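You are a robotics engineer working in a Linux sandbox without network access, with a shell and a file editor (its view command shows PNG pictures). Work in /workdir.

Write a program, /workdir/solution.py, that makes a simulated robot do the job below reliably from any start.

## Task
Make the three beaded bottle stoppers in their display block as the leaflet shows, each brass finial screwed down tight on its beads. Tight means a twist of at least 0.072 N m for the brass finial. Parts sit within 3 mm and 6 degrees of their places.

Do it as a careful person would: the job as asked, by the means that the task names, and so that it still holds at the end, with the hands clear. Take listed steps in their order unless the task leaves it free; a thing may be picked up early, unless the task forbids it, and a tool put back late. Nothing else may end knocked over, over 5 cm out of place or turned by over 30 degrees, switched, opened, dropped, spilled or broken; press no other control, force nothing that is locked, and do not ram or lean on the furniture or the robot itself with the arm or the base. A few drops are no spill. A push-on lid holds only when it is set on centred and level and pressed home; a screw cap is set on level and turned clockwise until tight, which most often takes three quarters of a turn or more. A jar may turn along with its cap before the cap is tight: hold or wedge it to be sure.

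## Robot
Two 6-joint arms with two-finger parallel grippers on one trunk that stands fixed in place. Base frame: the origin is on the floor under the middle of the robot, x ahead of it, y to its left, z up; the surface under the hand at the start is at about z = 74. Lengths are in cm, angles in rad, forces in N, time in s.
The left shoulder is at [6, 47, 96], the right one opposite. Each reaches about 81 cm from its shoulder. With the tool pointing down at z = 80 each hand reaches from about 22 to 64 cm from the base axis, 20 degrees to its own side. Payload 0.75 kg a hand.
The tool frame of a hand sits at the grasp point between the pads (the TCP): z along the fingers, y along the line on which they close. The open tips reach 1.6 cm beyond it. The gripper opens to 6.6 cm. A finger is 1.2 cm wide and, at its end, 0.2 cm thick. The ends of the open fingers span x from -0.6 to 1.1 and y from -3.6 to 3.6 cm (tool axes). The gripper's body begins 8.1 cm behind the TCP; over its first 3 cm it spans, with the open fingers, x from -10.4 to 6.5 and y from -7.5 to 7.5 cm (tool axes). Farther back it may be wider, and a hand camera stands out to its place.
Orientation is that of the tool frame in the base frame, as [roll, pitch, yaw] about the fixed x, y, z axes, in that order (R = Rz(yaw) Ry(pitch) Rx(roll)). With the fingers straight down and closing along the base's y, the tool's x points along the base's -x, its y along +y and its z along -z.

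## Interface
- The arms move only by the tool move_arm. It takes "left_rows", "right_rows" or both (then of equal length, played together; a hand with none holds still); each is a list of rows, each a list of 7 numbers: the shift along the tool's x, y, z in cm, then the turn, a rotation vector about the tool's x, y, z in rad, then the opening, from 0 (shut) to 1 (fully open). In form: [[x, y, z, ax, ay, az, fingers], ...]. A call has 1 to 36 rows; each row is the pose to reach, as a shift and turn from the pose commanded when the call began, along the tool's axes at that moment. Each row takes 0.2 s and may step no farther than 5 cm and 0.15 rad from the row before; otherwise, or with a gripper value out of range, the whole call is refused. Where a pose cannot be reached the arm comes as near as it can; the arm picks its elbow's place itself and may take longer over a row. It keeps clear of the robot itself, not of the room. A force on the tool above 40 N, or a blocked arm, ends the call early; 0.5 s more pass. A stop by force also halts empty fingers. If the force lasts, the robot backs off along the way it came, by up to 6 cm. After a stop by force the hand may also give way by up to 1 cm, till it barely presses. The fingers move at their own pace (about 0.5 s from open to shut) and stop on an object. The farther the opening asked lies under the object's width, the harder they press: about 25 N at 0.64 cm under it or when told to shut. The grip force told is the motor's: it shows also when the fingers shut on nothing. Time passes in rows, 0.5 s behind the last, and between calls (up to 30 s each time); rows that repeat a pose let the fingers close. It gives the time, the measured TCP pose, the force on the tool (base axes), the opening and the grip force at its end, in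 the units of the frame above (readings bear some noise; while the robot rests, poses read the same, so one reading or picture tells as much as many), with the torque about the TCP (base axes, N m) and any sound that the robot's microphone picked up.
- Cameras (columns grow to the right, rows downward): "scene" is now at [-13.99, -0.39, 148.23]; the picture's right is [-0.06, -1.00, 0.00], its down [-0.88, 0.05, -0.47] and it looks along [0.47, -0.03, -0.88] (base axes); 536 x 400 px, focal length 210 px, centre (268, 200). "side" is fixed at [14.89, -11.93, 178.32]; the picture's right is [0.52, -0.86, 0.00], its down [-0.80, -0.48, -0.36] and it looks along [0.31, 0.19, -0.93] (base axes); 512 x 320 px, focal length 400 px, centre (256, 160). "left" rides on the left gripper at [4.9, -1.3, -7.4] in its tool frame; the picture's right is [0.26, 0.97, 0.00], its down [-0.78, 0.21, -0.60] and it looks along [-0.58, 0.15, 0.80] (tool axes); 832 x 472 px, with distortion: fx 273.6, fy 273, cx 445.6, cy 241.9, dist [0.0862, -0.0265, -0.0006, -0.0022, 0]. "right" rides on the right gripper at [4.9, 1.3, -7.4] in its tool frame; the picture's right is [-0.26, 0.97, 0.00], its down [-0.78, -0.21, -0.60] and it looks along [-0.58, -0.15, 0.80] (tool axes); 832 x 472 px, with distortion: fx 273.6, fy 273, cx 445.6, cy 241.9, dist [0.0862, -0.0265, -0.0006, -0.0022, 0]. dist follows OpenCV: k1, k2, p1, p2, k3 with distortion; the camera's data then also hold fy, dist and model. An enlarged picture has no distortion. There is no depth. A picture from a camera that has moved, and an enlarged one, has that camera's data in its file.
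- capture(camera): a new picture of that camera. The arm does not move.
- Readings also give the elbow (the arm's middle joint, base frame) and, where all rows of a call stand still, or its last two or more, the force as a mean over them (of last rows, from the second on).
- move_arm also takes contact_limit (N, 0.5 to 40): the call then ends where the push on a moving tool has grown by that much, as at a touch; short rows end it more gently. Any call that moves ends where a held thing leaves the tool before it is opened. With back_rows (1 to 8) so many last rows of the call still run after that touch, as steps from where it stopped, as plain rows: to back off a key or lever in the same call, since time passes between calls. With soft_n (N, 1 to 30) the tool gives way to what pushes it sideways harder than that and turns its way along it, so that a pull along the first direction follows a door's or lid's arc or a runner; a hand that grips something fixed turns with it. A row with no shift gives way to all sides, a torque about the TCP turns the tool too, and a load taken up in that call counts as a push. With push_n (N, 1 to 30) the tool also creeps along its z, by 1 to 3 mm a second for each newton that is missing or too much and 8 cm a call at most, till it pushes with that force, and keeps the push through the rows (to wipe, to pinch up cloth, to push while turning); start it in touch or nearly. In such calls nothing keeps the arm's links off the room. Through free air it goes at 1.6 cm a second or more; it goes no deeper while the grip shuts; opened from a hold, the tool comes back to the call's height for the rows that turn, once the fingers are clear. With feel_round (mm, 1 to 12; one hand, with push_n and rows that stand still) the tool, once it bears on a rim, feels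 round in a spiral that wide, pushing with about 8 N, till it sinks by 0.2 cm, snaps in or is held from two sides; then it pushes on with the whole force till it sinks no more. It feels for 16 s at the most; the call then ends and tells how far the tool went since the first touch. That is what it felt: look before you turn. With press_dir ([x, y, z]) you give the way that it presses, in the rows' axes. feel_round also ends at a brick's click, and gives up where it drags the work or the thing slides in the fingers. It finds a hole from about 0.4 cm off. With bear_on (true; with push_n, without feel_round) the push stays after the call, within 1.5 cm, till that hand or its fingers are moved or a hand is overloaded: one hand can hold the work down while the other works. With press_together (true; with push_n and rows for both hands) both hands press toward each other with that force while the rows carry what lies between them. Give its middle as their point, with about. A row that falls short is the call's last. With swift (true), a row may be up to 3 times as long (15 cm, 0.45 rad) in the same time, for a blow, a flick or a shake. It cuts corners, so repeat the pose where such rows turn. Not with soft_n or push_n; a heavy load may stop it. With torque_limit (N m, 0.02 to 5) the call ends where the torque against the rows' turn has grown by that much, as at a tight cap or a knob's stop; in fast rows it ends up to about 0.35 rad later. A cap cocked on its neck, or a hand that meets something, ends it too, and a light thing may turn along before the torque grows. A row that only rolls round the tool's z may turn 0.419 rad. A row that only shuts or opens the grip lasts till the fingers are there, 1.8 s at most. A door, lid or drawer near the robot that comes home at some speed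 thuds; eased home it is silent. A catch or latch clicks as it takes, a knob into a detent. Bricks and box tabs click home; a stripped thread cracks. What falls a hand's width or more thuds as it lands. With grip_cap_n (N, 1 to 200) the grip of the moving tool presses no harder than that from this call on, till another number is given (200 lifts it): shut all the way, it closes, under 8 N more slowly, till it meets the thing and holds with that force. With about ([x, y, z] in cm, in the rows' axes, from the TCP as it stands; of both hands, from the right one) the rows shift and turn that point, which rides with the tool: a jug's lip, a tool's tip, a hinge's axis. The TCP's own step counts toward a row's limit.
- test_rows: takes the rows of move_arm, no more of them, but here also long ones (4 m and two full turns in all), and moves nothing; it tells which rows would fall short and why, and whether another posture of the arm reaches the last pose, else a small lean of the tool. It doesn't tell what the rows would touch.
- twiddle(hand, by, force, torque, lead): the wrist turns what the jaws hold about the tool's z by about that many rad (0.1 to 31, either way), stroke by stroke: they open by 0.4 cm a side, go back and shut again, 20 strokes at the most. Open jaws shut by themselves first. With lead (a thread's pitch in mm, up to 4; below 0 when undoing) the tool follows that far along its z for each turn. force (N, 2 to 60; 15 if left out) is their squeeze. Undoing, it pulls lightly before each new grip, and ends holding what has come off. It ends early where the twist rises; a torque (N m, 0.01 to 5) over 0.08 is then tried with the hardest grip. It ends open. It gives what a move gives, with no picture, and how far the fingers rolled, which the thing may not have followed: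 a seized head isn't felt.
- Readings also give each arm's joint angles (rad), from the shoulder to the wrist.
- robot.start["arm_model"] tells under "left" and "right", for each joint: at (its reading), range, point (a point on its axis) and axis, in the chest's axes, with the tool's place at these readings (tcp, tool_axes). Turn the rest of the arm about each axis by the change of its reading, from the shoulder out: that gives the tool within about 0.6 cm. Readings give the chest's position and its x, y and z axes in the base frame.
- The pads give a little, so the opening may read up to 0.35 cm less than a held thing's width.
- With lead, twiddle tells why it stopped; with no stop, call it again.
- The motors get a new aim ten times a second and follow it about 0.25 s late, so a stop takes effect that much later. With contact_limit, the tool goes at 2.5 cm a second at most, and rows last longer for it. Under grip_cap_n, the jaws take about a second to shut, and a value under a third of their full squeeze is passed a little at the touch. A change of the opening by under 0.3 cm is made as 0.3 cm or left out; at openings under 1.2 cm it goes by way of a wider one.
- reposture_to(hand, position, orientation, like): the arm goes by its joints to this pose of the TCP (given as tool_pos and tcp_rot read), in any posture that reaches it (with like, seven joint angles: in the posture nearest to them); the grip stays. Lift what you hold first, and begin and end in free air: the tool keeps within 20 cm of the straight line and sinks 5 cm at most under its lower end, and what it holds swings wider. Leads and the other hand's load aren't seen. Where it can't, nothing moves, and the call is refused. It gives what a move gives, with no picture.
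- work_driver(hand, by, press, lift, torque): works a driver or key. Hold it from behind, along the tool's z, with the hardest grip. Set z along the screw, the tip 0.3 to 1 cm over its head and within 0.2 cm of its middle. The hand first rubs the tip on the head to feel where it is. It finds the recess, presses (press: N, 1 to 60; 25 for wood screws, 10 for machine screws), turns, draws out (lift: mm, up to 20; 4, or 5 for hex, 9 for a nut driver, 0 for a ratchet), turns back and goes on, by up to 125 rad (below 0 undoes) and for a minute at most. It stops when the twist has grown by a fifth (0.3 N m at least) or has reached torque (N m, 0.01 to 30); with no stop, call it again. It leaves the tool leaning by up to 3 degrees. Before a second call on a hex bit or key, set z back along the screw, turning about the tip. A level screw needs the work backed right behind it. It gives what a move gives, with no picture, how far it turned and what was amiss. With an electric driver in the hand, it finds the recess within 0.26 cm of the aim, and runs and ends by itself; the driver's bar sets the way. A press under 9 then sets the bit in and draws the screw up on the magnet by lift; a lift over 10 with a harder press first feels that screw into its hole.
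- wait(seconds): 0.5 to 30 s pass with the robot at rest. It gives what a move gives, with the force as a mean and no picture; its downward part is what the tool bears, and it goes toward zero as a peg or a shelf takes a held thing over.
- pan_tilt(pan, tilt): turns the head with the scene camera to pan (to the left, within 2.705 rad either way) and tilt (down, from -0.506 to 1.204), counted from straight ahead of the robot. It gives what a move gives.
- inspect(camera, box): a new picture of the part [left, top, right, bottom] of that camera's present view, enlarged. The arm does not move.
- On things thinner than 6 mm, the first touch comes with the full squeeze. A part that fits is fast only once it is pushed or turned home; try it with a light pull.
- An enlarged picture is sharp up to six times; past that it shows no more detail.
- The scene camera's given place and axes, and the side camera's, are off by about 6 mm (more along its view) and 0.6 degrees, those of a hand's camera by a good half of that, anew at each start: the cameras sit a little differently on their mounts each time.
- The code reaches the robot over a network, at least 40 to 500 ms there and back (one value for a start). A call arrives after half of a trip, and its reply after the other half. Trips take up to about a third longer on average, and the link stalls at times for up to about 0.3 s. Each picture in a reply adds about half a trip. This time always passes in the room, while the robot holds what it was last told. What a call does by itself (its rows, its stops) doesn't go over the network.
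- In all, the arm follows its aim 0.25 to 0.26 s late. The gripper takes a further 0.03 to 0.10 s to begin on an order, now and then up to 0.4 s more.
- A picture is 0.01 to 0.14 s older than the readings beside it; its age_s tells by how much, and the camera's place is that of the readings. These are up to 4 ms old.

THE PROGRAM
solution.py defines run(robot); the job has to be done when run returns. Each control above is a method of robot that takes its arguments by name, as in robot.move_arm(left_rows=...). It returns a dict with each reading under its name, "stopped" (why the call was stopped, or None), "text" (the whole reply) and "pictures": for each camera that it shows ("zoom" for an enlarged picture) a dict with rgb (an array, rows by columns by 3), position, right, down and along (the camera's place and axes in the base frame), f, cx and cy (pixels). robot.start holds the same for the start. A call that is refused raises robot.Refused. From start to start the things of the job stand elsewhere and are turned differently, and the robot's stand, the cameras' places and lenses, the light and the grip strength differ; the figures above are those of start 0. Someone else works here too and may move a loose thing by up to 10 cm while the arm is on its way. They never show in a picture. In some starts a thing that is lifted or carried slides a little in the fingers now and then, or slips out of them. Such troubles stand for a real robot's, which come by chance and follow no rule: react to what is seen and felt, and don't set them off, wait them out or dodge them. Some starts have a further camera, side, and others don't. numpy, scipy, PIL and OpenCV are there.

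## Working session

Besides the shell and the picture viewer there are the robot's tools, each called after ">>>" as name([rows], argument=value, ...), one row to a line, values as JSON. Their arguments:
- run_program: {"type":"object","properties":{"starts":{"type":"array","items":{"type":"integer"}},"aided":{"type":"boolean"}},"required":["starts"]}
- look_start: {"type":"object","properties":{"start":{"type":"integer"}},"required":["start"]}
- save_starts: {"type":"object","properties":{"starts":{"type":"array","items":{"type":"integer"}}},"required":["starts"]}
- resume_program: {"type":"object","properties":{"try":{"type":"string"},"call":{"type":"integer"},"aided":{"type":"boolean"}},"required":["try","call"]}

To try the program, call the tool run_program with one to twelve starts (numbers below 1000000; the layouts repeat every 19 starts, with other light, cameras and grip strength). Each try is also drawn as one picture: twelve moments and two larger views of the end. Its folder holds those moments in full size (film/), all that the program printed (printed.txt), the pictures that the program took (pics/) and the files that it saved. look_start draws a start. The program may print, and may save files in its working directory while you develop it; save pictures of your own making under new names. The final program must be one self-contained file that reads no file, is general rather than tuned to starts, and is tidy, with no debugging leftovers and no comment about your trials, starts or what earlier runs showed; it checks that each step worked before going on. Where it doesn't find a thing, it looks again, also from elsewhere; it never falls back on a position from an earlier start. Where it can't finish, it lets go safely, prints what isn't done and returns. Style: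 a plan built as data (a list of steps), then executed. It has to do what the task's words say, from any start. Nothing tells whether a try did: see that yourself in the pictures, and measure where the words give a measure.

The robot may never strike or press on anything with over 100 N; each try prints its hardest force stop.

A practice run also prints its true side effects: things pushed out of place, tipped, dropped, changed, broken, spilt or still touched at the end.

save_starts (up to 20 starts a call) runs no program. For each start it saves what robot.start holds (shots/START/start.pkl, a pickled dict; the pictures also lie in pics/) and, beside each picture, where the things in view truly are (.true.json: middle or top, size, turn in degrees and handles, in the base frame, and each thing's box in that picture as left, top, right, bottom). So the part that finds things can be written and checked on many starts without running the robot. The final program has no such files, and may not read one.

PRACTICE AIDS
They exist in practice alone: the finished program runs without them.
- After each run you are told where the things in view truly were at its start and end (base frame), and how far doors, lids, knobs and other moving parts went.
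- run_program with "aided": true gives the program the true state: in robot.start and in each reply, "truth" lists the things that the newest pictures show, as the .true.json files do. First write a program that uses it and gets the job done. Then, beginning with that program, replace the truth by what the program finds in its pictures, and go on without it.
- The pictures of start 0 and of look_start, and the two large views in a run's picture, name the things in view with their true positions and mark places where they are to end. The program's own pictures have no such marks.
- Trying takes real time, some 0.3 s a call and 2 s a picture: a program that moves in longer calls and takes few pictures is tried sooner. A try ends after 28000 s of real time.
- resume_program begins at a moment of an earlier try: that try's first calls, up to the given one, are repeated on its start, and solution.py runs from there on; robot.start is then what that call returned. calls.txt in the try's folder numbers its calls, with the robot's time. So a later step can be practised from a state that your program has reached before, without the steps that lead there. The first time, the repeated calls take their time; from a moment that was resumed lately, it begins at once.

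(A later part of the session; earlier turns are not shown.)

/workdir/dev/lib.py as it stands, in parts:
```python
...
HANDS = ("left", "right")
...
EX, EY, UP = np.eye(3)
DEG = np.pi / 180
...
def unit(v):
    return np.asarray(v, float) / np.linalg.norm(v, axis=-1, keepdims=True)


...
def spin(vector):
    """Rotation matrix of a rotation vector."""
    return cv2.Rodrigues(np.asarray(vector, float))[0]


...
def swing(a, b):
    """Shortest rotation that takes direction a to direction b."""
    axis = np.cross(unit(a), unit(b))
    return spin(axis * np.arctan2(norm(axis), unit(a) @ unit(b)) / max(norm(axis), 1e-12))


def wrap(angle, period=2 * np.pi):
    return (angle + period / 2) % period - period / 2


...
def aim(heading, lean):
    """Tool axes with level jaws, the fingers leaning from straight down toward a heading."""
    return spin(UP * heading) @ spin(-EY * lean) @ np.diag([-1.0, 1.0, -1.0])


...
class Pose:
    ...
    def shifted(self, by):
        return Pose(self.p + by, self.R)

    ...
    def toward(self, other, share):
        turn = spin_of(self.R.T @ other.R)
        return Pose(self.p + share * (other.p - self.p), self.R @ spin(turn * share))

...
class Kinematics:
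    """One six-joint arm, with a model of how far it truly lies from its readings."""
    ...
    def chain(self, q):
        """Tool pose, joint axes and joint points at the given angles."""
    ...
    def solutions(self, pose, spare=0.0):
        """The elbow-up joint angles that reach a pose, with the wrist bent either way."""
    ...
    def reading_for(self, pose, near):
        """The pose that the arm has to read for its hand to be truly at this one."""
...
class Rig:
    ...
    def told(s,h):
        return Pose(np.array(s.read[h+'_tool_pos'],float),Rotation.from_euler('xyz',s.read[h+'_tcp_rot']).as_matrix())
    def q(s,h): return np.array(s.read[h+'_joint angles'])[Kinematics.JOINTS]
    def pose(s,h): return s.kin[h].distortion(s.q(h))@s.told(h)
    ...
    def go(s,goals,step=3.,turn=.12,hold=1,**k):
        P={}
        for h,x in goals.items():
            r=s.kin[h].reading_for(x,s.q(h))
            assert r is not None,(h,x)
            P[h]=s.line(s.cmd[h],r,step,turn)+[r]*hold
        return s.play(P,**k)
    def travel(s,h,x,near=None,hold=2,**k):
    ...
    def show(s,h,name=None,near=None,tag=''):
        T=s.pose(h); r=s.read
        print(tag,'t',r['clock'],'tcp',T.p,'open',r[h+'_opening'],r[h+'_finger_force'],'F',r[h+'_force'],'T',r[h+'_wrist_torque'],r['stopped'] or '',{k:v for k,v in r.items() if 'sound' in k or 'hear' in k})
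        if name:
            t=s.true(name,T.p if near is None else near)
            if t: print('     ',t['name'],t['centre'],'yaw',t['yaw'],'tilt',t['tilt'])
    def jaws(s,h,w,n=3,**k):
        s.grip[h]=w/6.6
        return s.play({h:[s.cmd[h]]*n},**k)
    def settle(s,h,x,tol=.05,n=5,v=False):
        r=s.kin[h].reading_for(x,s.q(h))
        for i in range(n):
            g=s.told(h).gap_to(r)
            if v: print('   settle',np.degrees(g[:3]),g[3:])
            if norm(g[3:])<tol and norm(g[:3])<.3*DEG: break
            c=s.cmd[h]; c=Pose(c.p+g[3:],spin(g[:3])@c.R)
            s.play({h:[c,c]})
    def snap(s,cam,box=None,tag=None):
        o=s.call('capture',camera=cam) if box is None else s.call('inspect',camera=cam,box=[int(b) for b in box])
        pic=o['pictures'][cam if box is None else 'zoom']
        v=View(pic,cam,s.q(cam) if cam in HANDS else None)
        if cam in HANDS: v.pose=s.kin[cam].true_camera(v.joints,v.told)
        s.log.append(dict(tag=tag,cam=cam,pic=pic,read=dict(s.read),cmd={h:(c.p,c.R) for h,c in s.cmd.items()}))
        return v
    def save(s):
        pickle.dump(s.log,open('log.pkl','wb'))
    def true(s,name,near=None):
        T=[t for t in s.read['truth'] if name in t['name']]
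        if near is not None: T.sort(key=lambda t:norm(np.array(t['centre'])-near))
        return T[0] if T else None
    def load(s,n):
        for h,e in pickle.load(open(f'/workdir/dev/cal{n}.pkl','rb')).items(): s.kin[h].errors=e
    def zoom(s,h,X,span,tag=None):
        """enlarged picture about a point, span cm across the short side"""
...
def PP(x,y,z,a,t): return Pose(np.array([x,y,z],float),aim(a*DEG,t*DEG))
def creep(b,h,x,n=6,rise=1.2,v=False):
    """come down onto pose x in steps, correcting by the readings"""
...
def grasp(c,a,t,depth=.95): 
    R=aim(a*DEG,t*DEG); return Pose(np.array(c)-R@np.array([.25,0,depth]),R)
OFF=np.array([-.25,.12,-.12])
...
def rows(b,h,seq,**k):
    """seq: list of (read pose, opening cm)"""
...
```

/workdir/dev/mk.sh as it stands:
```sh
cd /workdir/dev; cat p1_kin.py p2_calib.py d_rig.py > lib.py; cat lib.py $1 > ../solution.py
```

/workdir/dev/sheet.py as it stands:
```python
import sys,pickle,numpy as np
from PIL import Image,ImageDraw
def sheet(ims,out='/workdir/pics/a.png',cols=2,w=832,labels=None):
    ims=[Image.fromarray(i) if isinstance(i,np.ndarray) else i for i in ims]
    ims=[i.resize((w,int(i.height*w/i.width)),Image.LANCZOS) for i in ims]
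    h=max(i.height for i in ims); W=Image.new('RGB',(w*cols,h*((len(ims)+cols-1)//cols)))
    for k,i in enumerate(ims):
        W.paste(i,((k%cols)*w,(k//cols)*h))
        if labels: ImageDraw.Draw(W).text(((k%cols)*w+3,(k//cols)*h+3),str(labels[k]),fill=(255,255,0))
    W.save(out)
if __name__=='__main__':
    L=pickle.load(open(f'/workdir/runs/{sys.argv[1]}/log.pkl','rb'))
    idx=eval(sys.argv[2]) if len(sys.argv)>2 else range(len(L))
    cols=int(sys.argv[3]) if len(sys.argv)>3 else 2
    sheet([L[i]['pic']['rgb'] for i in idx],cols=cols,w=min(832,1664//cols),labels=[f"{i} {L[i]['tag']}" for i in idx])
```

>>> resume_program(try="013_start3", call=215, aided=true)

```text
start 3: the program ran to its end; ended at 505 s after 29 calls; force stops 0; side effects: teal cube bead is still touched; stopper stem is still touched; stopper finial is still touched; picture: runs/015_start3/film.png
truly, at the start (base frame, cm): stopper stem middle [52.1, -18.0, 76.5], turned -90.0 degrees; teal cube bead middle [29.6, 3.2, 76.1], turned 7.0 degrees; white round bead middle [40.8, 12.2, 76.1], turned 173.0 degrees; pink barrel bead middle [59.9, 5.6, 76.1], turned -135.0 degrees; stopper stem middle [52.1, -24.2, 76.5], turned -90.0 degrees; purple cube bead middle [56.7, 26.2, 76.1], turned -86.0 degrees; yellow round bead middle [53.7, 38.1, 76.1], turned -136.0 degrees; teal barrel bead middle [38.9, 3.1, 76.1], turned 164.0 degrees; stopper stem middle [52.1, -30.4, 76.5], turned -90.0 degrees; pink cube bead middle [48.7, 40.1, 76.1], turned 111.0 degrees; blue round bead middle [43.5, 6.4, 76.1], turned -137.0 degrees; white barrel bead middle [38.3, -1.0, 76.1], turned -29.0 degrees; brass finial middle [49.4, -34.6, 76.1], turned -102.0 degrees; brass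 finial middle [38.3, 7.6, 76.1], turned -130.0 degrees; brass finial middle [41.9, -33.2, 76.1], turned 64.0 degrees; beige project board middle [45.5, 1.0, 75.1], turned -90.0 degrees
truly, at the end (base frame, cm): stopper stem middle [52.1, -18.0, 76.5], turned -90.0 degrees; teal cube bead middle [39.0, -8.7, 85.0], turned 90.0 degrees; white round bead middle [40.8, 12.2, 76.1], turned 174.0 degrees; pink barrel bead middle [59.9, 5.6, 76.1], turned -135.0 degrees; stopper stem middle [39.0, -8.6, 84.8], turned 59.0 degrees; purple cube bead middle [56.7, 26.2, 76.1], turned -86.0 degrees; yellow round bead middle [53.7, 38.1, 76.1], turned -136.0 degrees; teal barrel bead middle [38.9, 3.1, 76.1], turned 164.0 degrees; stopper stem middle [52.1, -30.4, 76.5], turned -90.0 degrees; pink cube bead middle [48.7, 40.1, 76.1], turned 111.0 degrees; blue round bead middle [38.9, -8.4, 86.8], turned -1.0 degrees; white barrel bead middle [38.8, -8.2, 88.6], turned 156.0 degrees; brass finial middle [49.4, -34.6, 76.1], turned -102.0 degrees; brass finial middle [38.3, 7.6, 76.1], turned -130.0 degrees; brass finial middle [38.8, -8.0, 90.3], turned -162.0 degrees; beige project board middle [45.5, 1.0, 75.1], turned -90.0 degrees
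pre t 484.7 tcp [51.45 -5.46 81.08] open 4.5 0.1 F [-1.3, 1.0, 2.2] T [0.07, -0.03, 0.05]  {}
      stopper stem [52.0, -6.0, 81.5] yaw 60.0 tilt 0
closed t 486.7 tcp [51.68 -5.27 81.08] open 2.55 22.5 F [-2.3, 2.9, 3.0] T [0.02, 0.07, 0.06]  {}
      stopper stem [52.0, -6.0, 81.5] yaw 59.0 tilt 0
up t 488.7 tcp [51.23 -4.97 83.18] open 2.55 23.0 F [3.8, -4.1, -5.2] T [-0.13, -0.07, 0.0]  {}
      stopper stem [51.5, -5.6, 83.5] yaw 59.0 tilt 2
there t 491.7 tcp [38.44 -8.46 84.38] open 2.55 22.9 F [2.9, -4.0, -4.5] T [0.1, 0.0, 0.0]  {}
      stopper stem [38.7, -9.0, 84.7] yaw 59.0 tilt 7
 t 491.7 tcp [38.44 -8.46 84.38] open 2.55 22.9 F [2.9, -4.0, -4.5] T [0.1, 0.0, 0.0]  {}
      brass finial [38.4, -8.3, 90.2] yaw -163.0 tilt 7
 t 504.6 tcp [38.01 -8.1  91.38] open 2.99 0.2 F [-0.3, -1.7, 1.8] T [0.17, -0.06, 0.06]  {}
      brass finial [38.8, -8.0, 90.3] yaw -162.0 tilt 7
```

```bash
cd /workdir; python3 dev/sheet.py 015_start3; tail -3 runs/015_start3/calls.txt
```

```text
242 504.6 s move_arm
243 504.7 s inspect
244 504.9 s inspect
```

View /workdir/pics/a.png

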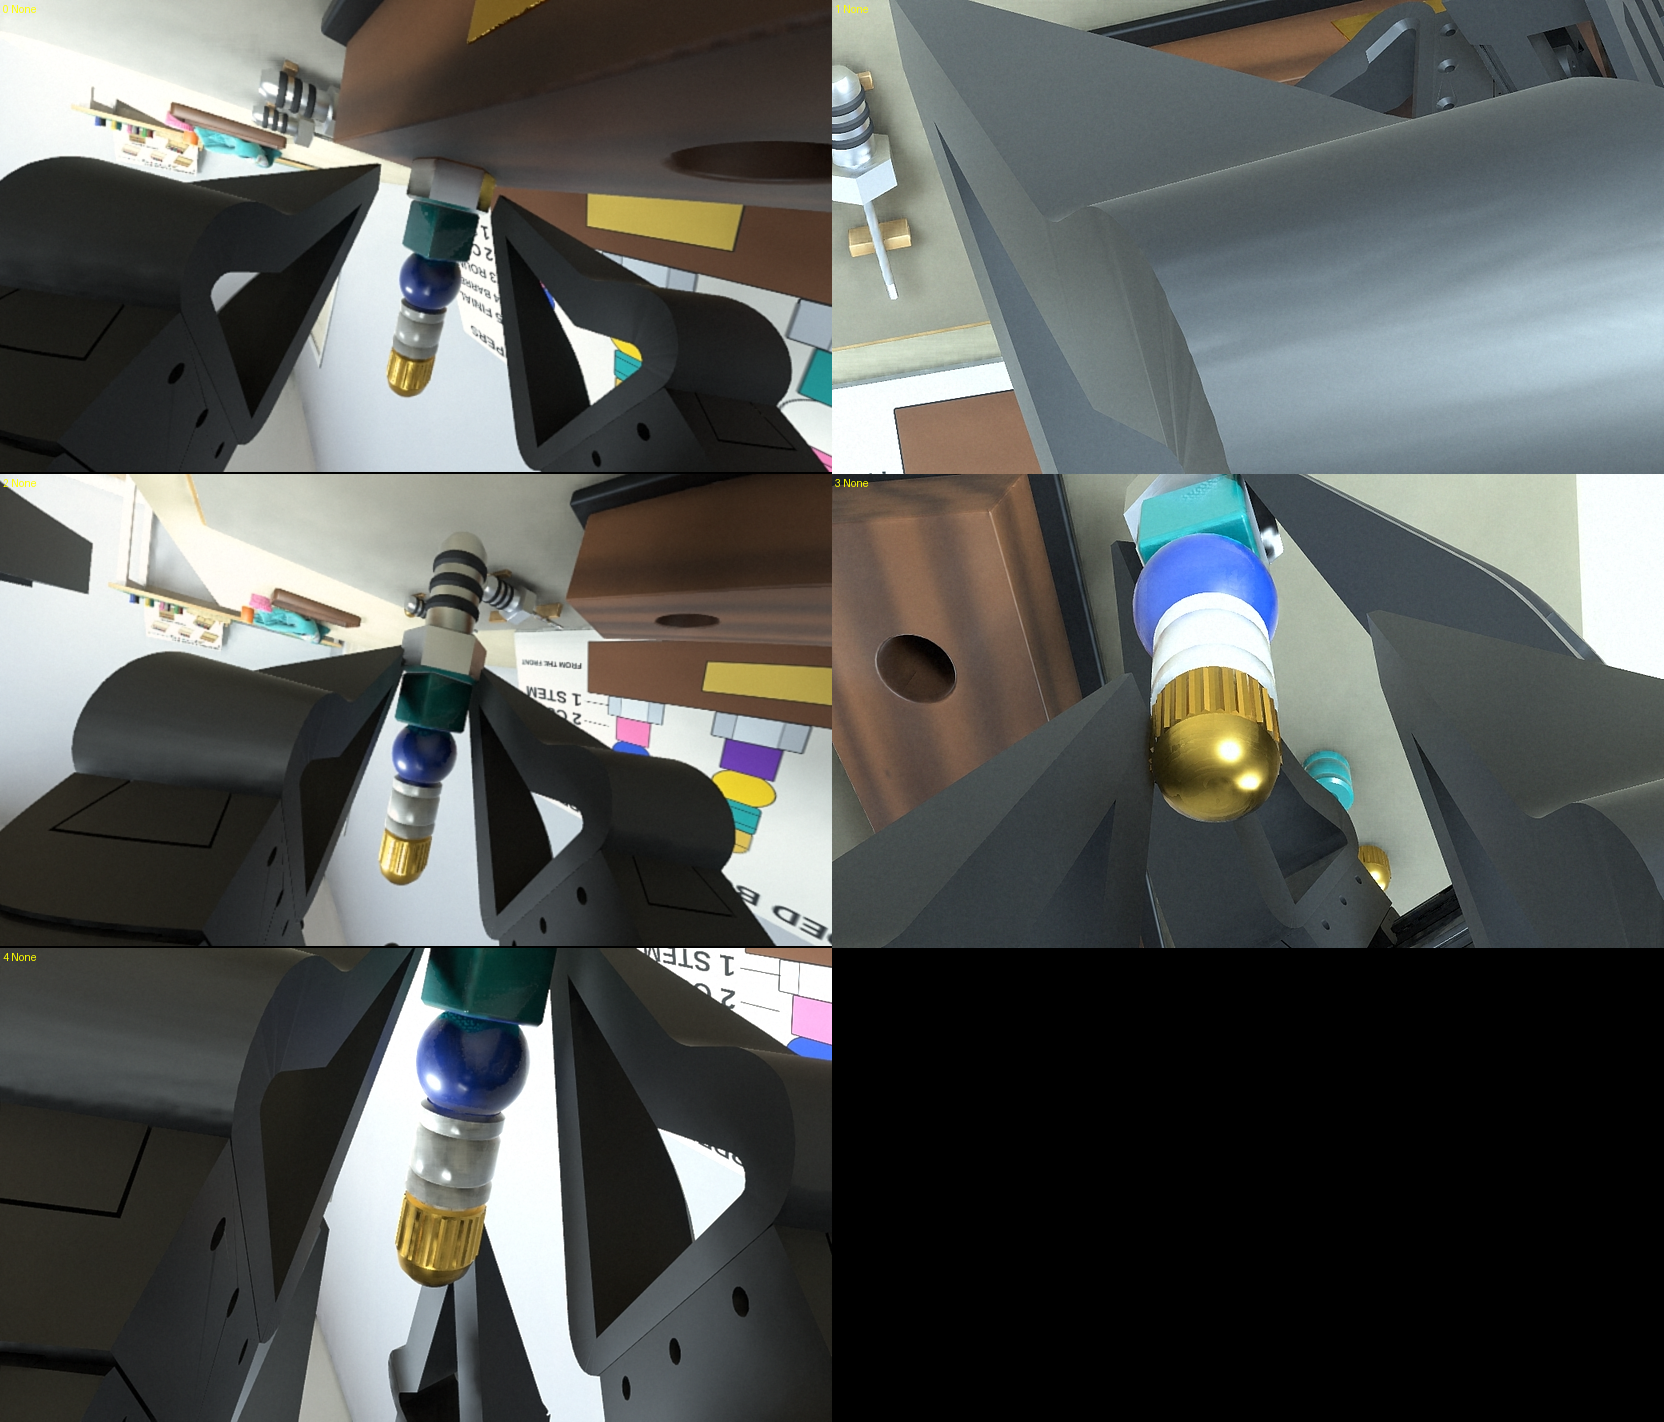

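```bash
cd /workdir; cat > dev/e13.py <<'EOF'
def run(robot):
    b=Rig(robot); b.load(3)
    R='right'; L='left'; S=dict(rel=None,tot=0)
    b.grip[L]=0
    def rep(tag):
        f=b.true('finial',np.array([39,-8,90.])); s=b.true('stem',np.array([39,-8,85.])); r=b.read
        rel=f['yaw']-s['yaw']
        if S['rel'] is not None: S['tot']+=wrap(rel-S['rel'],360)
        S['rel']=rel
        print(tag,r[R+'_joint angles'][-1],r[R+'_opening'],r[R+'_wrist_torque'],round(np.array(r[R+'_wrist_torque'])@b.pose(R).R[:,2],3),f['yaw'],s['yaw'],s['tilt'],'tot',S['tot'])
    try:
        b.snap(R)
        f=np.array([38.8,-8,90.3])+OFF; ax=unit([-.2,.62,5.5])
        Rr=swing(UP,ax)@aim(90*DEG,0)
        X=Pose(f-Rr@np.array([0,0,1.2]),Rr)
        b.go({R:X}); b.settle(R,X)
        c=b.cmd[R]
        def roll(a): return c@Pose(np.zeros(3),spin(UP*a*DEG))
        rep('start')
        for a in range(-20,1,4):
            rows(b,R,[(c.toward(roll(a),1),3)]*2 if a>-20 else [(roll(-8),3),(roll(-16),3),(roll(-20),3)]); rep(f'free {a}')
        b.jaws(R,0,4); rep('closed')
        for a in range(6,181,6):
            rows(b,R,[(roll(a-3),0),(roll(a),0)]); rep(f'{a}')
    finally:
        b.save()
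EOF
sh dev/mk.sh e13.py
```

```text
(no output)
```

>>> resume_program(try="015_start3", call=242, aided=true)

```text
start 3: the program crashed; ended at 540 s after 35 calls; force stops 0; side effects: teal cube bead is still touched; stopper stem is still touched; picture: runs/016_start3/film.png
truly, at the start (base frame, cm): stopper stem middle [52.1, -18.0, 76.5], turned -90.0 degrees; teal cube bead middle [29.6, 3.2, 76.1], turned 7.0 degrees; white round bead middle [40.8, 12.2, 76.1], turned 173.0 degrees; pink barrel bead middle [59.9, 5.6, 76.1], turned -135.0 degrees; stopper stem middle [52.1, -24.2, 76.5], turned -90.0 degrees; purple cube bead middle [56.7, 26.2, 76.1], turned -86.0 degrees; yellow round bead middle [53.7, 38.1, 76.1], turned -136.0 degrees; teal barrel bead middle [38.9, 3.1, 76.1], turned 164.0 degrees; stopper stem middle [52.1, -30.4, 76.5], turned -90.0 degrees; pink cube bead middle [48.7, 40.1, 76.1], turned 111.0 degrees; blue round bead middle [43.5, 6.4, 76.1], turned -137.0 degrees; white barrel bead middle [38.3, -1.0, 76.1], turned -29.0 degrees; brass finial middle [49.4, -34.6, 76.1], turned -102.0 degrees; brass finial middle [38.3, 7.6, 76.1], turned -130.0 degrees; brass finial middle [41.9, -33.2, 76.1], turned 64.0 degrees; beige project board middle [45.5, 1.0, 75.1], turned -90.0 degrees
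truly, at the end (base frame, cm): stopper stem middle [52.1, -18.0, 76.5], turned -90.0 degrees; teal cube bead middle [41.8, -6.2, 84.2], turned 96.0 degrees; white round bead middle [40.8, 12.2, 76.1], turned 174.0 degrees; pink barrel bead middle [59.9, 5.6, 76.1], turned -135.0 degrees; stopper stem middle [41.8, -6.2, 84.0], turned 65.0 degrees; purple cube bead middle [56.7, 26.2, 76.1], turned -86.0 degrees; yellow round bead middle [53.7, 38.1, 76.1], turned -136.0 degrees; teal barrel bead middle [38.9, 3.1, 76.1], turned 164.0 degrees; stopper stem middle [52.1, -30.4, 76.5], turned -90.0 degrees; pink cube bead middle [48.7, 40.1, 76.1], turned 111.0 degrees; blue round bead middle [41.9, -6.0, 86.0], turned 4.0 degrees; white barrel bead middle [41.8, -5.7, 87.8], turned 162.0 degrees; brass finial middle [49.4, -34.6, 76.1], turned -102.0 degrees; brass finial middle [38.3, 7.6, 76.1], turned -130.0 degrees; brass finial middle [41.8, -5.6, 89.6], turned -157.0 degrees; beige project board middle [45.5, 1.0, 75.1], turned -90.0 degrees
, 0.07] -0.087 -161.0 61.0 7 tot 0.0
closed -0.653 0.0 [1.41, 0.6, -0.04] 0.015 -160.0 61.0 7 tot 1.0
6 -0.569 0.0 [1.5, 0.35, 0.14] -0.132 -160.0 61.0 7 tot 1.0
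12 -0.475 0.0 [1.35, 0.45, 0.27] -0.285 -160.0 61.0 6 tot 1.0
18 -0.372 0.0 [1.55, 0.39, 0.29] -0.293 -160.0 62.0 7 tot 0.0
24 -0.262 0.0 [1.56, 0.27, 0.23] -0.22 -159.0 62.0 7 tot 1.0
30 -0.147 0.0 [1.47, 0.36, 0.16] -0.163 -159.0 63.0 7 tot 0.0
36 -0.026 0.0 [1.41, 0.03, -0.03] 0.059 -158.0 63.0 7 tot 1.0
42 0.089 0.0 [1.28, 0.06, -0.04] 0.064 -158.0 64.0 7 tot 0.0
48 0.187 0.0 [1.23, 0.13, -0.05] 0.064 -158.0 64.0 7 tot 0.0
54 0.284 0.0 [1.13, -0.1, 0.1] -0.06 -158.0 64.0 7 tot 0.0
60 0.387 0.0 [1.09, -0.14, 0.07] -0.027 -158.0 64.0 7 tot 0.0
66 0.497 0.0 [0.99, -0.26, 0.05] 0.005 -157.0 64.0 7 tot 1.0
72 0.593 0.0 [1.02, -0.19, 0.11] -0.066 -157.0 64.0 7 tot 1.0
78 0.695 0.0 [0.99, -0.37, 0.16] -0.093 -157.0 64.0 7 tot 1.0
84 0.815 0.0 [0.79, -0.29, 0.07] -0.017 -157.0 65.0 7 tot 0.0
90 0.923 0.0 [0.76, -0.39, 0.0] 0.061 -157.0 65.0 7 tot 0.0
96 1.014 0.0 [0.72, -0.51, 0.1] -0.024 -157.0 64.0 7 tot 1.0
102 1.045 0.0 [0.15, -1.35, 0.89] -0.709 -157.0 64.0 7 tot 1.0
108 1.096 0.0 [-0.53, -2.01, 1.49] -1.224 -157.0 64.0 7 tot 1.0
114 1.145 0.0 [-0.76, -3.01, 2.1] -1.679 -157.0 65.0 7 tot 0.0
   >> move_arm ['stops so far: 1', 'stopped in row 2 (right hand): the arm was blocked (hand on the other arm); the commanded pose is now the measured one']
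STOP stopped in row 2 (right hand): the arm was blocked (hand on the other arm); the commanded pose is now the measured one
120 1.169 0.0 [-0.09, 0.0, 0.01] -0.015 -157.0 65.0 7 tot 0.0
Traceback (most recent call last):
  File "solution.py", line 511, in run
    rows(b,R,[(roll(a-3),0),(roll(a),0)]); rep(f'{a}')
    ~~~~^^^^^^^^^^^^^^^^^^^^^^^^^^^^^^^^^
  File "solution.py", line 483, in rows
    o=b.call('move_arm',**{h+'_rows':[[*map(float,c.local(x.p)),*map(float,spin_of(c.R.T@x.R)),float(w/6.6)] for x,w in part]},**k)
  File "solution.py", line 363, in call
    o=getattr(s.robot,name)(**k)
Refused: row 1 steps farther than a row can; nothing moved
```

```bash
cd /workdir; head -20 runs/016_start3/printed.txt
```

```text
start -0.658 2.94 [1.5, 0.41, 0.08] -0.078 -161.0 61.0 7 tot 0
free -20 -0.995 2.96 [1.48, 0.88, -0.09] 0.029 -162.0 59.0 6 tot 1.0
free -16 -0.941 2.96 [1.52, 0.76, -0.01] -0.037 -162.0 60.0 6 tot 0.0
free -12 -0.869 2.96 [1.46, 0.71, -0.02] -0.023 -162.0 60.0 7 tot 0.0
free -8 -0.792 2.96 [1.46, 0.61, -0.03] -0.003 -161.0 60.0 7 tot 1.0
free -4 -0.728 2.96 [1.68, 0.57, 0.04] -0.053 -161.0 61.0 7 tot 0.0
free 0 -0.672 2.89 [1.59, 0.57, 0.07] -0.087 -161.0 61.0 7 tot 0.0
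closed -0.653 0.0 [1.41, 0.6, -0.04] 0.015 -160.0 61.0 7 tot 1.0
6 -0.569 0.0 [1.5, 0.35, 0.14] -0.132 -160.0 61.0 7 tot 1.0
12 -0.475 0.0 [1.35, 0.45, 0.27] -0.285 -160.0 61.0 6 tot 1.0
18 -0.372 0.0 [1.55, 0.39, 0.29] -0.293 -160.0 62.0 7 tot 0.0
24 -0.262 0.0 [1.56, 0.27, 0.23] -0.22 -159.0 62.0 7 tot 1.0
30 -0.147 0.0 [1.47, 0.36, 0.16] -0.163 -159.0 63.0 7 tot 0.0
36 -0.026 0.0 [1.41, 0.03, -0.03] 0.059 -158.0 63.0 7 tot 1.0
42 0.089 0.0 [1.28, 0.06, -0.04] 0.064 -158.0 64.0 7 tot 0.0
48 0.187 0.0 [1.23, 0.13, -0.05] 0.064 -158.0 64.0 7 tot 0.0
54 0.284 0.0 [1.13, -0.1, 0.1] -0.06 -158.0 64.0 7 tot 0.0
60 0.387 0.0 [1.09, -0.14, 0.07] -0.027 -158.0 64.0 7 tot 0.0
66 0.497 0.0 [0.99, -0.26, 0.05] 0.005 -157.0 64.0 7 tot 1.0
72 0.593 0.0 [1.02, -0.19, 0.11] -0.066 -157.0 64.0 7 tot 1.0
```

```bash
cd /workdir; cat > dev/e14.py <<'EOF'
def run(robot):
    b=Rig(robot); b.load(3)
    b.base=pickle.load(open('/workdir/shots/3/start.pkl','rb'))['pictures']
    R='right'; L='left'
    try:
        b.go({L:PP(30,20,92,-60,70)})
        C=np.array([51.7,-5.85,87.05]); K=b.kin[R]
        def pose(a,dz): 
            Rr=aim(a*DEG,30*DEG); return K.reading_for(Pose(C+UP*dz-Rr@np.array([.2,0,.9]),Rr),b.q(R))
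        rows(b,R,[(pose(a,.3),2.6) for a in np.linspace(-15,45,10)]+[(pose(45,.2),0)]*3+[(pose(45,z),0) for z in np.linspace(1,9,9)])
        b.go({R:PP(38,-8,96,45,30)}); b.snap(R); b.show(R,'finial'); b.show(R,'stem')
        s=b.true('stem',b.pose(R).p); f=b.true('finial',b.pose(R).p)
        ax=unit(np.array(f['centre'])-s['centre']); hexc=np.array(s['centre'])+OFF-1.45*ax
        G=grasp(hexc,-60,88,.9)
        b.jaws(L,4.5)
        b.go({L:G.shifted([-3,5,1])}); b.go({L:G.shifted([0,0,1])},step=1)
        creep(b,L,G); b.jaws(L,0,5); b.show(L,'stem',hexc,'closed')
        b.jaws(R,3); b.go({R:b.pose(R).shifted([0,0,4])}); b.snap(L)
        s=b.true('stem',b.pose(R).p); f=b.true('finial',b.pose(R).p); print(s,f)
        ax=unit(np.array(f['centre'])-s['centre']); f=np.array(f['centre'])+OFF
        Rr=swing(UP,ax)@aim(0,0); X=Pose(f-Rr@np.array([0,0,1.2]),Rr)
        b.go({R:X.shifted([0,0,3])}); creep(b,R,X.shifted([0,0,.1])); b.zoom(L,f,14)
        b.show(R,'finial',f)
    finally:
        b.save()
EOF
sh dev/mk.sh e14.py
```

```text
(no output)
```

>>> resume_program(try="013_start3", call=215, aided=true)

```text
start 3: the program ran to its end; ended at 509 s after 27 calls; force stops 0; side effects: stopper stem is still touched; picture: runs/017_start3/film.png
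truly, at the start (base frame, cm): stopper stem middle [52.1, -18.0, 76.5], turned -90.0 degrees; teal cube bead middle [29.6, 3.2, 76.1], turned 7.0 degrees; white round bead middle [40.8, 12.2, 76.1], turned 173.0 degrees; pink barrel bead middle [59.9, 5.6, 76.1], turned -135.0 degrees; stopper stem middle [52.1, -24.2, 76.5], turned -90.0 degrees; purple cube bead middle [56.7, 26.2, 76.1], turned -86.0 degrees; yellow round bead middle [53.7, 38.1, 76.1], turned -136.0 degrees; teal barrel bead middle [38.9, 3.1, 76.1], turned 164.0 degrees; stopper stem middle [52.1, -30.4, 76.5], turned -90.0 degrees; pink cube bead middle [48.7, 40.1, 76.1], turned 111.0 degrees; blue round bead middle [43.5, 6.4, 76.1], turned -137.0 degrees; white barrel bead middle [38.3, -1.0, 76.1], turned -29.0 degrees; brass finial middle [49.4, -34.6, 76.1], turned -102.0 degrees; brass finial middle [38.3, 7.6, 76.1], turned -130.0 degrees; brass finial middle [41.9, -33.2, 76.1], turned 64.0 degrees; beige project board middle [45.5, 1.0, 75.1], turned -90.0 degrees
truly, at the end (base frame, cm): stopper stem middle [52.1, -18.0, 76.5], turned -90.0 degrees; teal cube bead middle [39.1, -7.9, 89.7], turned 92.0 degrees; white round bead middle [40.8, 12.2, 76.1], turned 174.0 degrees; pink barrel bead middle [59.9, 5.6, 76.1], turned -135.0 degrees; stopper stem middle [39.2, -7.9, 89.5], turned 61.0 degrees; purple cube bead middle [56.7, 26.2, 76.1], turned -86.0 degrees; yellow round bead middle [53.7, 38.1, 76.1], turned -136.0 degrees; teal barrel bead middle [38.9, 3.1, 76.1], turned 164.0 degrees; stopper stem middle [52.1, -30.4, 76.5], turned -90.0 degrees; pink cube bead middle [48.7, 40.1, 76.1], turned 111.0 degrees; blue round bead middle [39.1, -8.1, 91.5], turned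 0.0 degrees; white barrel bead middle [38.9, -8.2, 93.3], turned 157.0 degrees; brass finial middle [49.4, -34.6, 76.1], turned -102.0 degrees; brass finial middle [38.3, 7.6, 76.1], turned -130.0 degrees; brass finial middle [38.8, -8.4, 95.0], turned -161.0 degrees; beige project board middle [45.5, 1.0, 75.1], turned -90.0 degrees
 t 477.5 tcp [38.37 -8.28 94.95] open 1.56 22.9 F [3.1, 3.8, -2.0] T [-0.06, 0.08, -0.01]  {}
      brass finial [38.8, -8.1, 95.1] yaw -161.0 tilt 4
 t 477.5 tcp [38.37 -8.28 94.95] open 1.56 22.9 F [3.1, 3.8, -2.0] T [-0.06, 0.08, -0.01]  {}
      stopper stem [39.0, -7.8, 89.6] yaw 61.0 tilt 4
   >> move_arm ['left hand out of reach, approached as far as the arm can: row 4 (row 4: joint 6 at its end (1 is at the shoulder); short by 1.9 cm and 0.035 rad)']
   >> move_arm ['left hand out of reach, approached as far as the arm can: row 11 (row 11: joint 6 at its end (1 is at the shoulder); short by 0.6 cm and 0.017 rad)']
   >> move_arm ['left hand out of reach, approached as far as the arm can: row 1 (row 1: joint 4, 6 at its end (1 is at the shoulder); short by 0.5 cm and 0.052 rad)']
   >> move_arm ['left hand out of reach, approached as far as the arm can: row 4 (row 4: joint 4, 6 at its end (1 is at the shoulder); short by 0.5 cm and 0.035 rad)']
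   >> move_arm ['left hand out of reach, approached as far as the arm can: row 3 (row 3: joint 4, 6 at its end (1 is at the shoulder); short by 0.5 cm and 0.035 rad)']
   >> move_arm ['left hand out of reach, approached as far as the arm can: row 2 (row 2: joint 4, 6 at its end (1 is at the shoulder); short by 0.5 cm and 0.035 rad)']
closed t 495.7 tcp [38.34 -5.98 88.9 ] open 2.63 23.2 F [-1.6, 2.2, 1.8] T [-0.11, -0.02, 0.02]  {}
      stopper stem [39.1, -7.8, 89.7] yaw 61.0 tilt 7
{'name': 'stopper stem', 'centre': [39.2, -7.8, 89.6], 'size': [3.0, 2.6, 10.7], 'yaw': 61.0, 'tilt': 7, 'foot_top_z': [84.1, 95.1]} {'name': 'brass finial', 'centre': [38.7, -8.3, 95.1], 'size': [1.6, 1.6, 1.7], 'yaw': -161.0, 'tilt': 7, 'foot_top_z': [94.2, 96.1]}
 t 508.7 tcp [38.27 -8.31 96.31] open 2.96 0.0 F [-0.5, 0.7, 2.1] T [-0.03, 0.09, -0.02]  {}
      brass finial [38.8, -8.4, 95.0] yaw -161.0 tilt 7
```

```bash
cd /workdir; tail -3 runs/017_start3/calls.txt
```

```text
240 507.7 s move_arm
241 508.7 s move_arm
242 508.8 s inspect
```

```bash
cd /workdir; cat > dev/e13.py <<'EOF'
def run(robot):
    b=Rig(robot); b.load(3)
    R='right'; L='left'; S=dict(rel=None,tot=0)
    b.grip[L]=0
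    def rep(tag):
        f=b.true('finial',np.array([39,-8,95.])); s=b.true('stem',np.array([39,-8,89.])); r=b.read
        rel=f['yaw']-s['yaw']
        if S['rel'] is not None: S['tot']+=wrap(rel-S['rel'],360)
        S['rel']=rel
        print(tag,r[R+'_joint angles'][-1],r[R+'_opening'],round(np.array(r[R+'_wrist_torque'])@b.pose(R).R[:,2],3),r[L+'_wrist_torque'][2],f['yaw'],s['yaw'],s['tilt'],'tot',S['tot'])
    try:
        b.snap(L)
        c=b.told(R).shifted([0,0,.3]); print(b.q(R))
        def roll(a): return c@Pose(np.zeros(3),spin(UP*a*DEG))
        rep('start')
        rows(b,R,[(roll(-a),3) for a in range(0,121,8)])
        for a in range(-114,-89,6):
            rows(b,R,[(roll(a-3),3),(roll(a),3)]); rep(f'free {a}')
        b.jaws(R,0,4); rep('closed')
        for a in range(-84,50,6):
            rows(b,R,[(roll(a-3),0),(roll(a),0)]); rep(f'{a}')
    finally:
        b.save()
EOF
sh dev/mk.sh e13.py
```

```text
(no output)
```

>>> resume_program(try="017_start3", call=242, aided=true)

```text
start 3: the program ran to its end; ended at 544 s after 31 calls; force stops 0; side effects: stopper stem is still touched; picture: runs/018_start3/film.png
truly, at the start (base frame, cm): stopper stem middle [52.1, -18.0, 76.5], turned -90.0 degrees; teal cube bead middle [29.6, 3.2, 76.1], turned 7.0 degrees; white round bead middle [40.8, 12.2, 76.1], turned 173.0 degrees; pink barrel bead middle [59.9, 5.6, 76.1], turned -135.0 degrees; stopper stem middle [52.1, -24.2, 76.5], turned -90.0 degrees; purple cube bead middle [56.7, 26.2, 76.1], turned -86.0 degrees; yellow round bead middle [53.7, 38.1, 76.1], turned -136.0 degrees; teal barrel bead middle [38.9, 3.1, 76.1], turned 164.0 degrees; stopper stem middle [52.1, -30.4, 76.5], turned -90.0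 degrees; pink cube bead middle [48.7, 40.1, 76.1], turned 111.0 degrees; blue round bead middle [43.5, 6.4, 76.1], turned -137.0 degrees; white barrel bead middle [38.3, -1.0, 76.1], turned -29.0 degrees; brass finial middle [49.4, -34.6, 76.1], turned -102.0 degrees; brass finial middle [38.3, 7.6, 76.1], turned -130.0 degrees; brass finial middle [41.9, -33.2, 76.1], turned 64.0 degrees; beige project board middle [45.5, 1.0, 75.1], turned -90.0 degrees
truly, at the end (base frame, cm): stopper stem middle [52.1, -18.0, 76.5], turned -90.0 degrees; teal cube bead middle [39.3, -7.8, 89.4], turned 88.0 degrees; white round bead middle [40.8, 12.2, 76.1], turned 174.0 degrees; pink barrel bead middle [59.9, 5.6, 76.1], turned -135.0 degrees; stopper stem middle [39.4, -7.8, 89.1], turned 57.0 degrees; purple cube bead middle [56.7, 26.2, 76.1], turned -86.0 degrees; yellow round bead middle [53.7, 38.1, 76.1], turned -136.0 degrees; teal barrel bead middle [38.9, 3.1, 76.1], turned 164.0 degrees; stopper stem middle [52.1, -30.4, 76.5], turned -90.0 degrees; pink cube bead middle [48.7, 40.1, 76.1], turned 111.0 degrees; blue round bead middle [39.4, -7.9, 91.1], turned -4.0 degrees; white barrel bead middle [39.4, -7.9, 92.9], turned 154.0 degrees; brass finial middle [49.4, -34.6, 76.1], turned -102.0 degrees; brass finial middle [38.3, 7.6, 76.1], turned -130.0 degrees; brass finial middle [39.4, -8.0, 94.7], turned 179.0 degrees; beige project board middle [45.5, 1.0, 75.1], turned -90.0 degrees
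[0.87 0.43 1.28 0.01 1.3  0.86]
start 0.862 2.96 0.041 0.05 -161.0 61.0 7 tot 0
free -114 -1.134 2.96 -0.013 0.0 -161.0 61.0 7 tot 0.0
free -108 -1.026 2.96 0.025 0.01 -161.0 61.0 7 tot 0.0
free -102 -0.922 2.96 -0.04 0.02 -161.0 61.0 7 tot 0.0
free -96 -0.824 2.96 0.002 0.01 -161.0 61.0 7 tot 0.0
free -90 -0.717 2.96 0.006 0.04 -161.0 61.0 7 tot 0.0
closed -0.716 1.46 0.01 -0.02 -162.0 60.0 8 tot 0.0
-84 -0.623 1.46 -0.14 -0.08 -163.0 60.0 7 tot -1.0
-78 -0.52 1.46 -0.157 -0.11 -168.0 59.0 7 tot -5.0
-72 -0.421 1.46 -0.136 -0.16 -173.0 59.0 7 tot -10.0
-66 -0.316 1.46 -0.185 -0.19 -176.0 58.0 7 tot -12.0
-60 -0.216 1.46 -0.185 -0.17 -179.0 58.0 6 tot -15.0
-54 -0.11 1.48 -0.162 -0.16 -180.0 57.0 6 tot -15.0
-48 -0.005 1.51 -0.145 -0.16 180.0 57.0 5 tot -15.0
-42 0.117 1.48 -0.012 -0.06 179.0 57.0 5 tot -16.0
-36 0.22 1.46 -0.097 -0.09 179.0 57.0 5 tot -16.0
-30 0.326 1.43 -0.032 -0.03 179.0 57.0 5 tot -16.0
-24 0.433 1.38 -0.04 -0.03 179.0 58.0 5 tot -17.0
   >> move_arm ['stopped in row 2 (right hand): the held thing left the tool; the commanded pose is now the measured one']
STOP stopped in row 2 (right hand): the held thing left the tool; the commanded pose is now the measured one
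-18 0.543 0.0 -0.026 -0.02 179.0 58.0 2 tot -17.0
-12 0.648 0.0 -0.022 0.04 179.0 58.0 2 tot -17.0
-6 0.754 0.0 -0.004 0.04 179.0 58.0 2 tot -17.0
0 0.855 0.0 -0.017 0.02 179.0 58.0 2 tot -17.0
6 0.962 0.0 -0.001 0.01 179.0 58.0 2 tot -17.0
12 1.063 0.0 0.007 0.03 179.0 58.0 2 tot -17.0
18 1.173 0.0 0.007 -0.02 179.0 58.0 2 tot -17.0
24 1.274 0.0 -0.001 0.0 179.0 58.0 2 tot -17.0
30 1.384 0.0 -0.012 0.04 179.0 58.0 2 tot -17.0
36 1.485 0.0 -0.009 0.0 179.0 57.0 2 tot -16.0
42 1.588 0.0 -0.001 0.05 179.0 57.0 2 tot -16.0
48 1.695 0.0 0.048 0.0 179.0 57.0 2 tot -16.0
```

```bash
cd /workdir/dev; python3 -c "
import pickle,numpy as np
from lib import *
st=pickle.load(open('/workdir/shots/3/start.pkl','rb'))
chest=Pose(np.array([0,0,96.]),np.eye(3))
K={h:Kinematics(st['arm_model'][h],chest) for h in HANDS}
for h in HANDS:
    print(K[h].limits.T, K[h].signs, K[h].shoulder)
    t,a,p=K[h].chain(np.zeros(6)); print(t,a,p)
for t in (0,30,50,60,70,80,90):
  for a in (-90,-60,-30):
    print(t,a,K['left'].solutions(PP(39,-8,88,a,t)))
print([ (k,v) for k,v in st.items() if k not in ('pictures','arm_model','text','truth')])
"; sed -n 1,5p ../runs/018_start3/calls.txt; ls ../runs/018_start3 ../runs/018_start3/film
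```

```text
[[-3.05 -1.82  0.03 -3.05 -1.83 -3.05]
 [ 3.05  1.22  3.11  3.05  2.2   3.05]] [-1.  1.  1. -1.  1. -1.] [ 6. 47. 96.]
Pose(p=array([ 11.95,  47.  , 175.97]), R=array([[ 1.,  0., -0.],
       [-0.,  1., -0.],
       [ 0.,  0.,  1.]])) [[ 0.  0. -1.]
 [ 0.  1.  0.]
 [ 0.  1.  0.]
 [ 0.  0. -1.]
 [ 0.  1.  0.]
 [ 0.  0. -1.]] [[  6.    47.    91.2 ]
 [  6.    47.    96.  ]
 [ 11.95  47.   126.  ]
 [ 11.95  46.99 146.  ]
 [ 11.95  47.   156.  ]
 [ 11.95  47.   166.47]]
[[-3.05 -1.82  0.03 -3.05 -1.83 -3.05]
 [ 3.05  1.22  3.11  3.05  2.2   3.05]] [1. 1. 1. 1. 1. 1.] [  6. -47.  96.]
Pose(p=array([ 11.96, -47.  , 175.97]), R=array([[ 1., -0., -0.],
       [ 0.,  1., -0.],
       [ 0.,  0.,  1.]])) [[ 0.  0.  1.]
 [ 0.  1.  0.]
 [ 0.  1. -0.]
 [ 0. -0.  1.]
 [ 0.  1.  0.]
 [ 0. -0.  1.]] [[  6.   -47.    91.19]
 [  6.   -47.    96.  ]
 [ 11.96 -47.   126.  ]
 [ 11.96 -47.01 146.  ]
 [ 11.96 -47.   156.  ]
 [ 11.96 -47.   166.47]]
0 -90 []
0 -60 []
0 -30 []
30 -90 [array([ 0.94,  0.85,  0.93,  0.37,  0.96, -0.78]), array([ 0.94,  0.85,  0.93, -2.77, -0.96,  2.36])]
30 -60 [array([ 1.03,  0.77,  1.07,  0.01,  0.78, -0.03])]
30 -30 [array([ 1.12,  0.84,  0.94, -0.35,  0.94,  0.74]), array([ 1.12,  0.84,  0.94,  2.79, -0.94, -2.4 ])]
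50 -90 [array([ 0.88,  0.74,  1.28,  1.  ,  0.62, -1.39]), array([ 0.88,  0.74,  1.28, -2.15, -0.62,  1.75])]
50 -60 [array([ 1.03,  0.66,  1.45,  0.1 ,  0.16, -0.12])]
50 -30 [array([ 1.18,  0.73,  1.3 , -1.  ,  0.59,  1.37]), array([ 1.18,  0.73,  1.3 ,  2.15, -0.59, -1.78])]
60 -90 [array([ 0.85,  0.75,  1.39,  1.44,  0.61, -1.82]), array([ 0.85,  0.75,  1.39, -1.7 , -0.61,  1.32])]
60 -60 [array([ 1.02,  0.65,  1.57,  2.99,  0.13, -3.  ]), array([ 1.02,  0.65,  1.57, -0.16, -0.13,  0.14])]
60 -30 [array([ 1.2 ,  0.73,  1.41, -1.47,  0.58,  1.84]), array([ 1.2 ,  0.73,  1.41,  1.67, -0.58, -1.31])]
70 -90 [array([ 0.83,  0.78,  1.45,  1.81,  0.71, -2.18]), array([ 0.83,  0.78,  1.45, -1.33, -0.71,  0.96])]
70 -60 [array([ 1.02,  0.69,  1.64, -0.06, -0.41,  0.04])]
70 -30 [array([ 1.22,  0.77,  1.48, -1.86,  0.68,  2.22]), array([ 1.22,  0.77,  1.48,  1.28, -0.68, -0.92])]
80 -90 [array([ 0.82,  0.83,  1.48,  2.06,  0.87, -2.42]), array([ 0.82,  0.83,  1.48, -1.08, -0.87,  0.72])]
80 -60 [array([ 1.02,  0.74,  1.68, -0.04, -0.68,  0.03])]
80 -30 [array([ 1.23,  0.82,  1.5 , -2.11,  0.84,  2.46]), array([ 1.23,  0.82,  1.5 ,  1.03, -0.84, -0.69])]
90 -90 [array([ 0.82,  0.91,  1.47,  2.22,  1.04, -2.56]), array([ 0.82,  0.91,  1.47, -0.92, -1.04,  0.58])]
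90 -60 [array([ 1.02,  0.83,  1.67, -0.03, -0.92,  0.02])]
90 -30 [array([ 1.24,  0.9 ,  1.49, -2.27,  1.03,  2.59]), array([ 1.24,  0.9 ,  1.49,  0.87, -1.03, -0.55])]
[('stopped', None), ('clock', 0.0), ('left_tool_pos', [31.49, 16.06, 109.45]), ('left_tcp_rot', [3.128, -0.01, 3.138]), ('left_force', [-0.3, -0.8, 1.0]), ('left_wrist_torque', [-0.02, -0.03, -0.01]), ('left_opening', 6.6), ('left_finger_force', 0.0), ('left_joint angles', [0.881, 0.166, 0.0, 1.244, 0.0, 1.749, 0.878]), ('left_elbow', [12.9, 38.59, 124.6]), ('right_tool_pos', [26.75, -10.86, 106.4]), ('right_tcp_rot', [-3.128, -0.009, -3.136]), ('right_force', [0.7, -0.5, -0.5]), ('right_wrist_torque', [-0.09, 0.02, -0.01]), ('right_opening', 6.6), ('right_finger_force', 0.1), ('right_joint angles', [1.049, 0.209, 0.0, 1.285, 0.0, 1.663, 1.044]), ('right_elbow', [11.98, -36.5, 124.1]), ('chest position', [0.01, 0.01, 95.99]), ('chest axes', [[1.0, 0.0, 0.0], [0.0, 1.0, 0.0], [0.0, 0.0, 1.0]]), ('head pan, tilt', [0.208, 0.983])]
1 2.9 s move_arm
2 4.3 s move_arm
3 6.0 s move_arm
4 7.4 s move_arm
5 8.4 s move_arm
../runs/018_start3:
calls.txt
film
film.png
log.pkl
pics
printed.txt
solution.py

../runs/018_start3/film:
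00_466s.png
01_466s.png
02_492s.png
03_492s.png
04_492s.png
05_492s.png
06_518s.png
07_518s.png
08_518s.png
09_518s.png
10_544s.png
11_544s.png
```

```bash
cd /workdir; cat > dev/e15.py <<'EOF'
A0=25
def run(robot):
    b=Rig(robot); b.load(3)
    b.base=pickle.load(open('/workdir/shots/3/start.pkl','rb'))['pictures']
    R='right'; L='left'; S=dict(rel=None,tot=0)
    def rep(tag):
        f=b.true('finial',np.array([39,-8,95.])); s=b.true('stem',np.array([39,-8,89.])); r=b.read
        rel=f['yaw']-s['yaw']
        if S['rel'] is not None: S['tot']+=wrap(rel-S['rel'],360)
        S['rel']=rel
        print(tag,r[R+'_opening'],round(np.array(r[R+'_wrist_torque'])@b.pose(R).R[:,2],3),r[L+'_wrist_torque'][2],f['yaw'],s['yaw'],s['tilt'],'tot',S['tot'])
    try:
        print(b.q(L))
        b.travel(L,PP(32,4,90,-58,80),near=[1.02,.74,1.68,0,-.68,0]); print(b.q(L))
        b.snap(R)
        C=np.array(b.true('finial',b.pose(R).p)['centre'])+OFF; K=b.kin[R]
        def pose(a,dz): 
            Rr=aim(a*DEG,30*DEG); return K.reading_for(Pose(C+UP*dz-Rr@np.array([.2,0,.9]),Rr),b.q(R))
        rows(b,R,[(pose(a,.6),2.6) for a in np.linspace(A0,45,10)]+[(pose(45,.3),0)]*3+[(pose(45,z),0) for z in np.linspace(1,9,9)])
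        b.go({R:PP(38,-8,96,45,30)}); b.snap(R); b.show(R,'finial'); b.show(R,'stem')
        s=b.true('stem',b.pose(R).p); f=b.true('finial',b.pose(R).p)
        ax=unit(np.array(f['centre'])-s['centre']); hexc=np.array(s['centre'])+OFF-1.45*ax
        G=grasp(hexc,-58,80,.9)
        b.jaws(L,4.5)
        b.go({L:G.shifted([-2,3,1])}); b.go({L:G.shifted([0,0,1])},step=1)
        creep(b,L,G); b.jaws(L,0,5); b.show(L,'stem',hexc,'closed')
        b.jaws(R,3); b.go({R:b.pose(R).shifted([0,0,4])}); b.snap(L)
        s=b.true('stem',b.pose(R).p); f=b.true('finial',b.pose(R).p); print(s,f)
        ax=unit(np.array(f['centre'])-s['centre']); f=np.array(f['centre'])+OFF
        Rr=swing(UP,ax)@aim(30*DEG,0); X=Pose(f-Rr@np.array([0.2,0,.7]),Rr)
        b.go({R:X.shifted([0,0,3])}); creep(b,R,X.shifted([0,0,.1])); b.zoom(L,f,14)
        b.show(R,'finial',f)
        c=b.cmd[R]
        def roll(a): return c@Pose(np.array([.2,0,0]),spin(UP*a*DEG))@Pose(np.array([-.2,0,0]),np.eye(3))
        b.jaws(R,0,4); rep('closed')
        for a in list(range(-4,-60,-4))+list(range(-56,90,4)):
            rows(b,R,[(roll(a),0)]); rep(f'{a}')
    finally:
        b.save()
EOF
sh dev/mk.sh e15.py; tail -2 runs/014_start3/calls.txt
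```

```text
251 529.5 s move_arm
252 531.5 s move_arm
```

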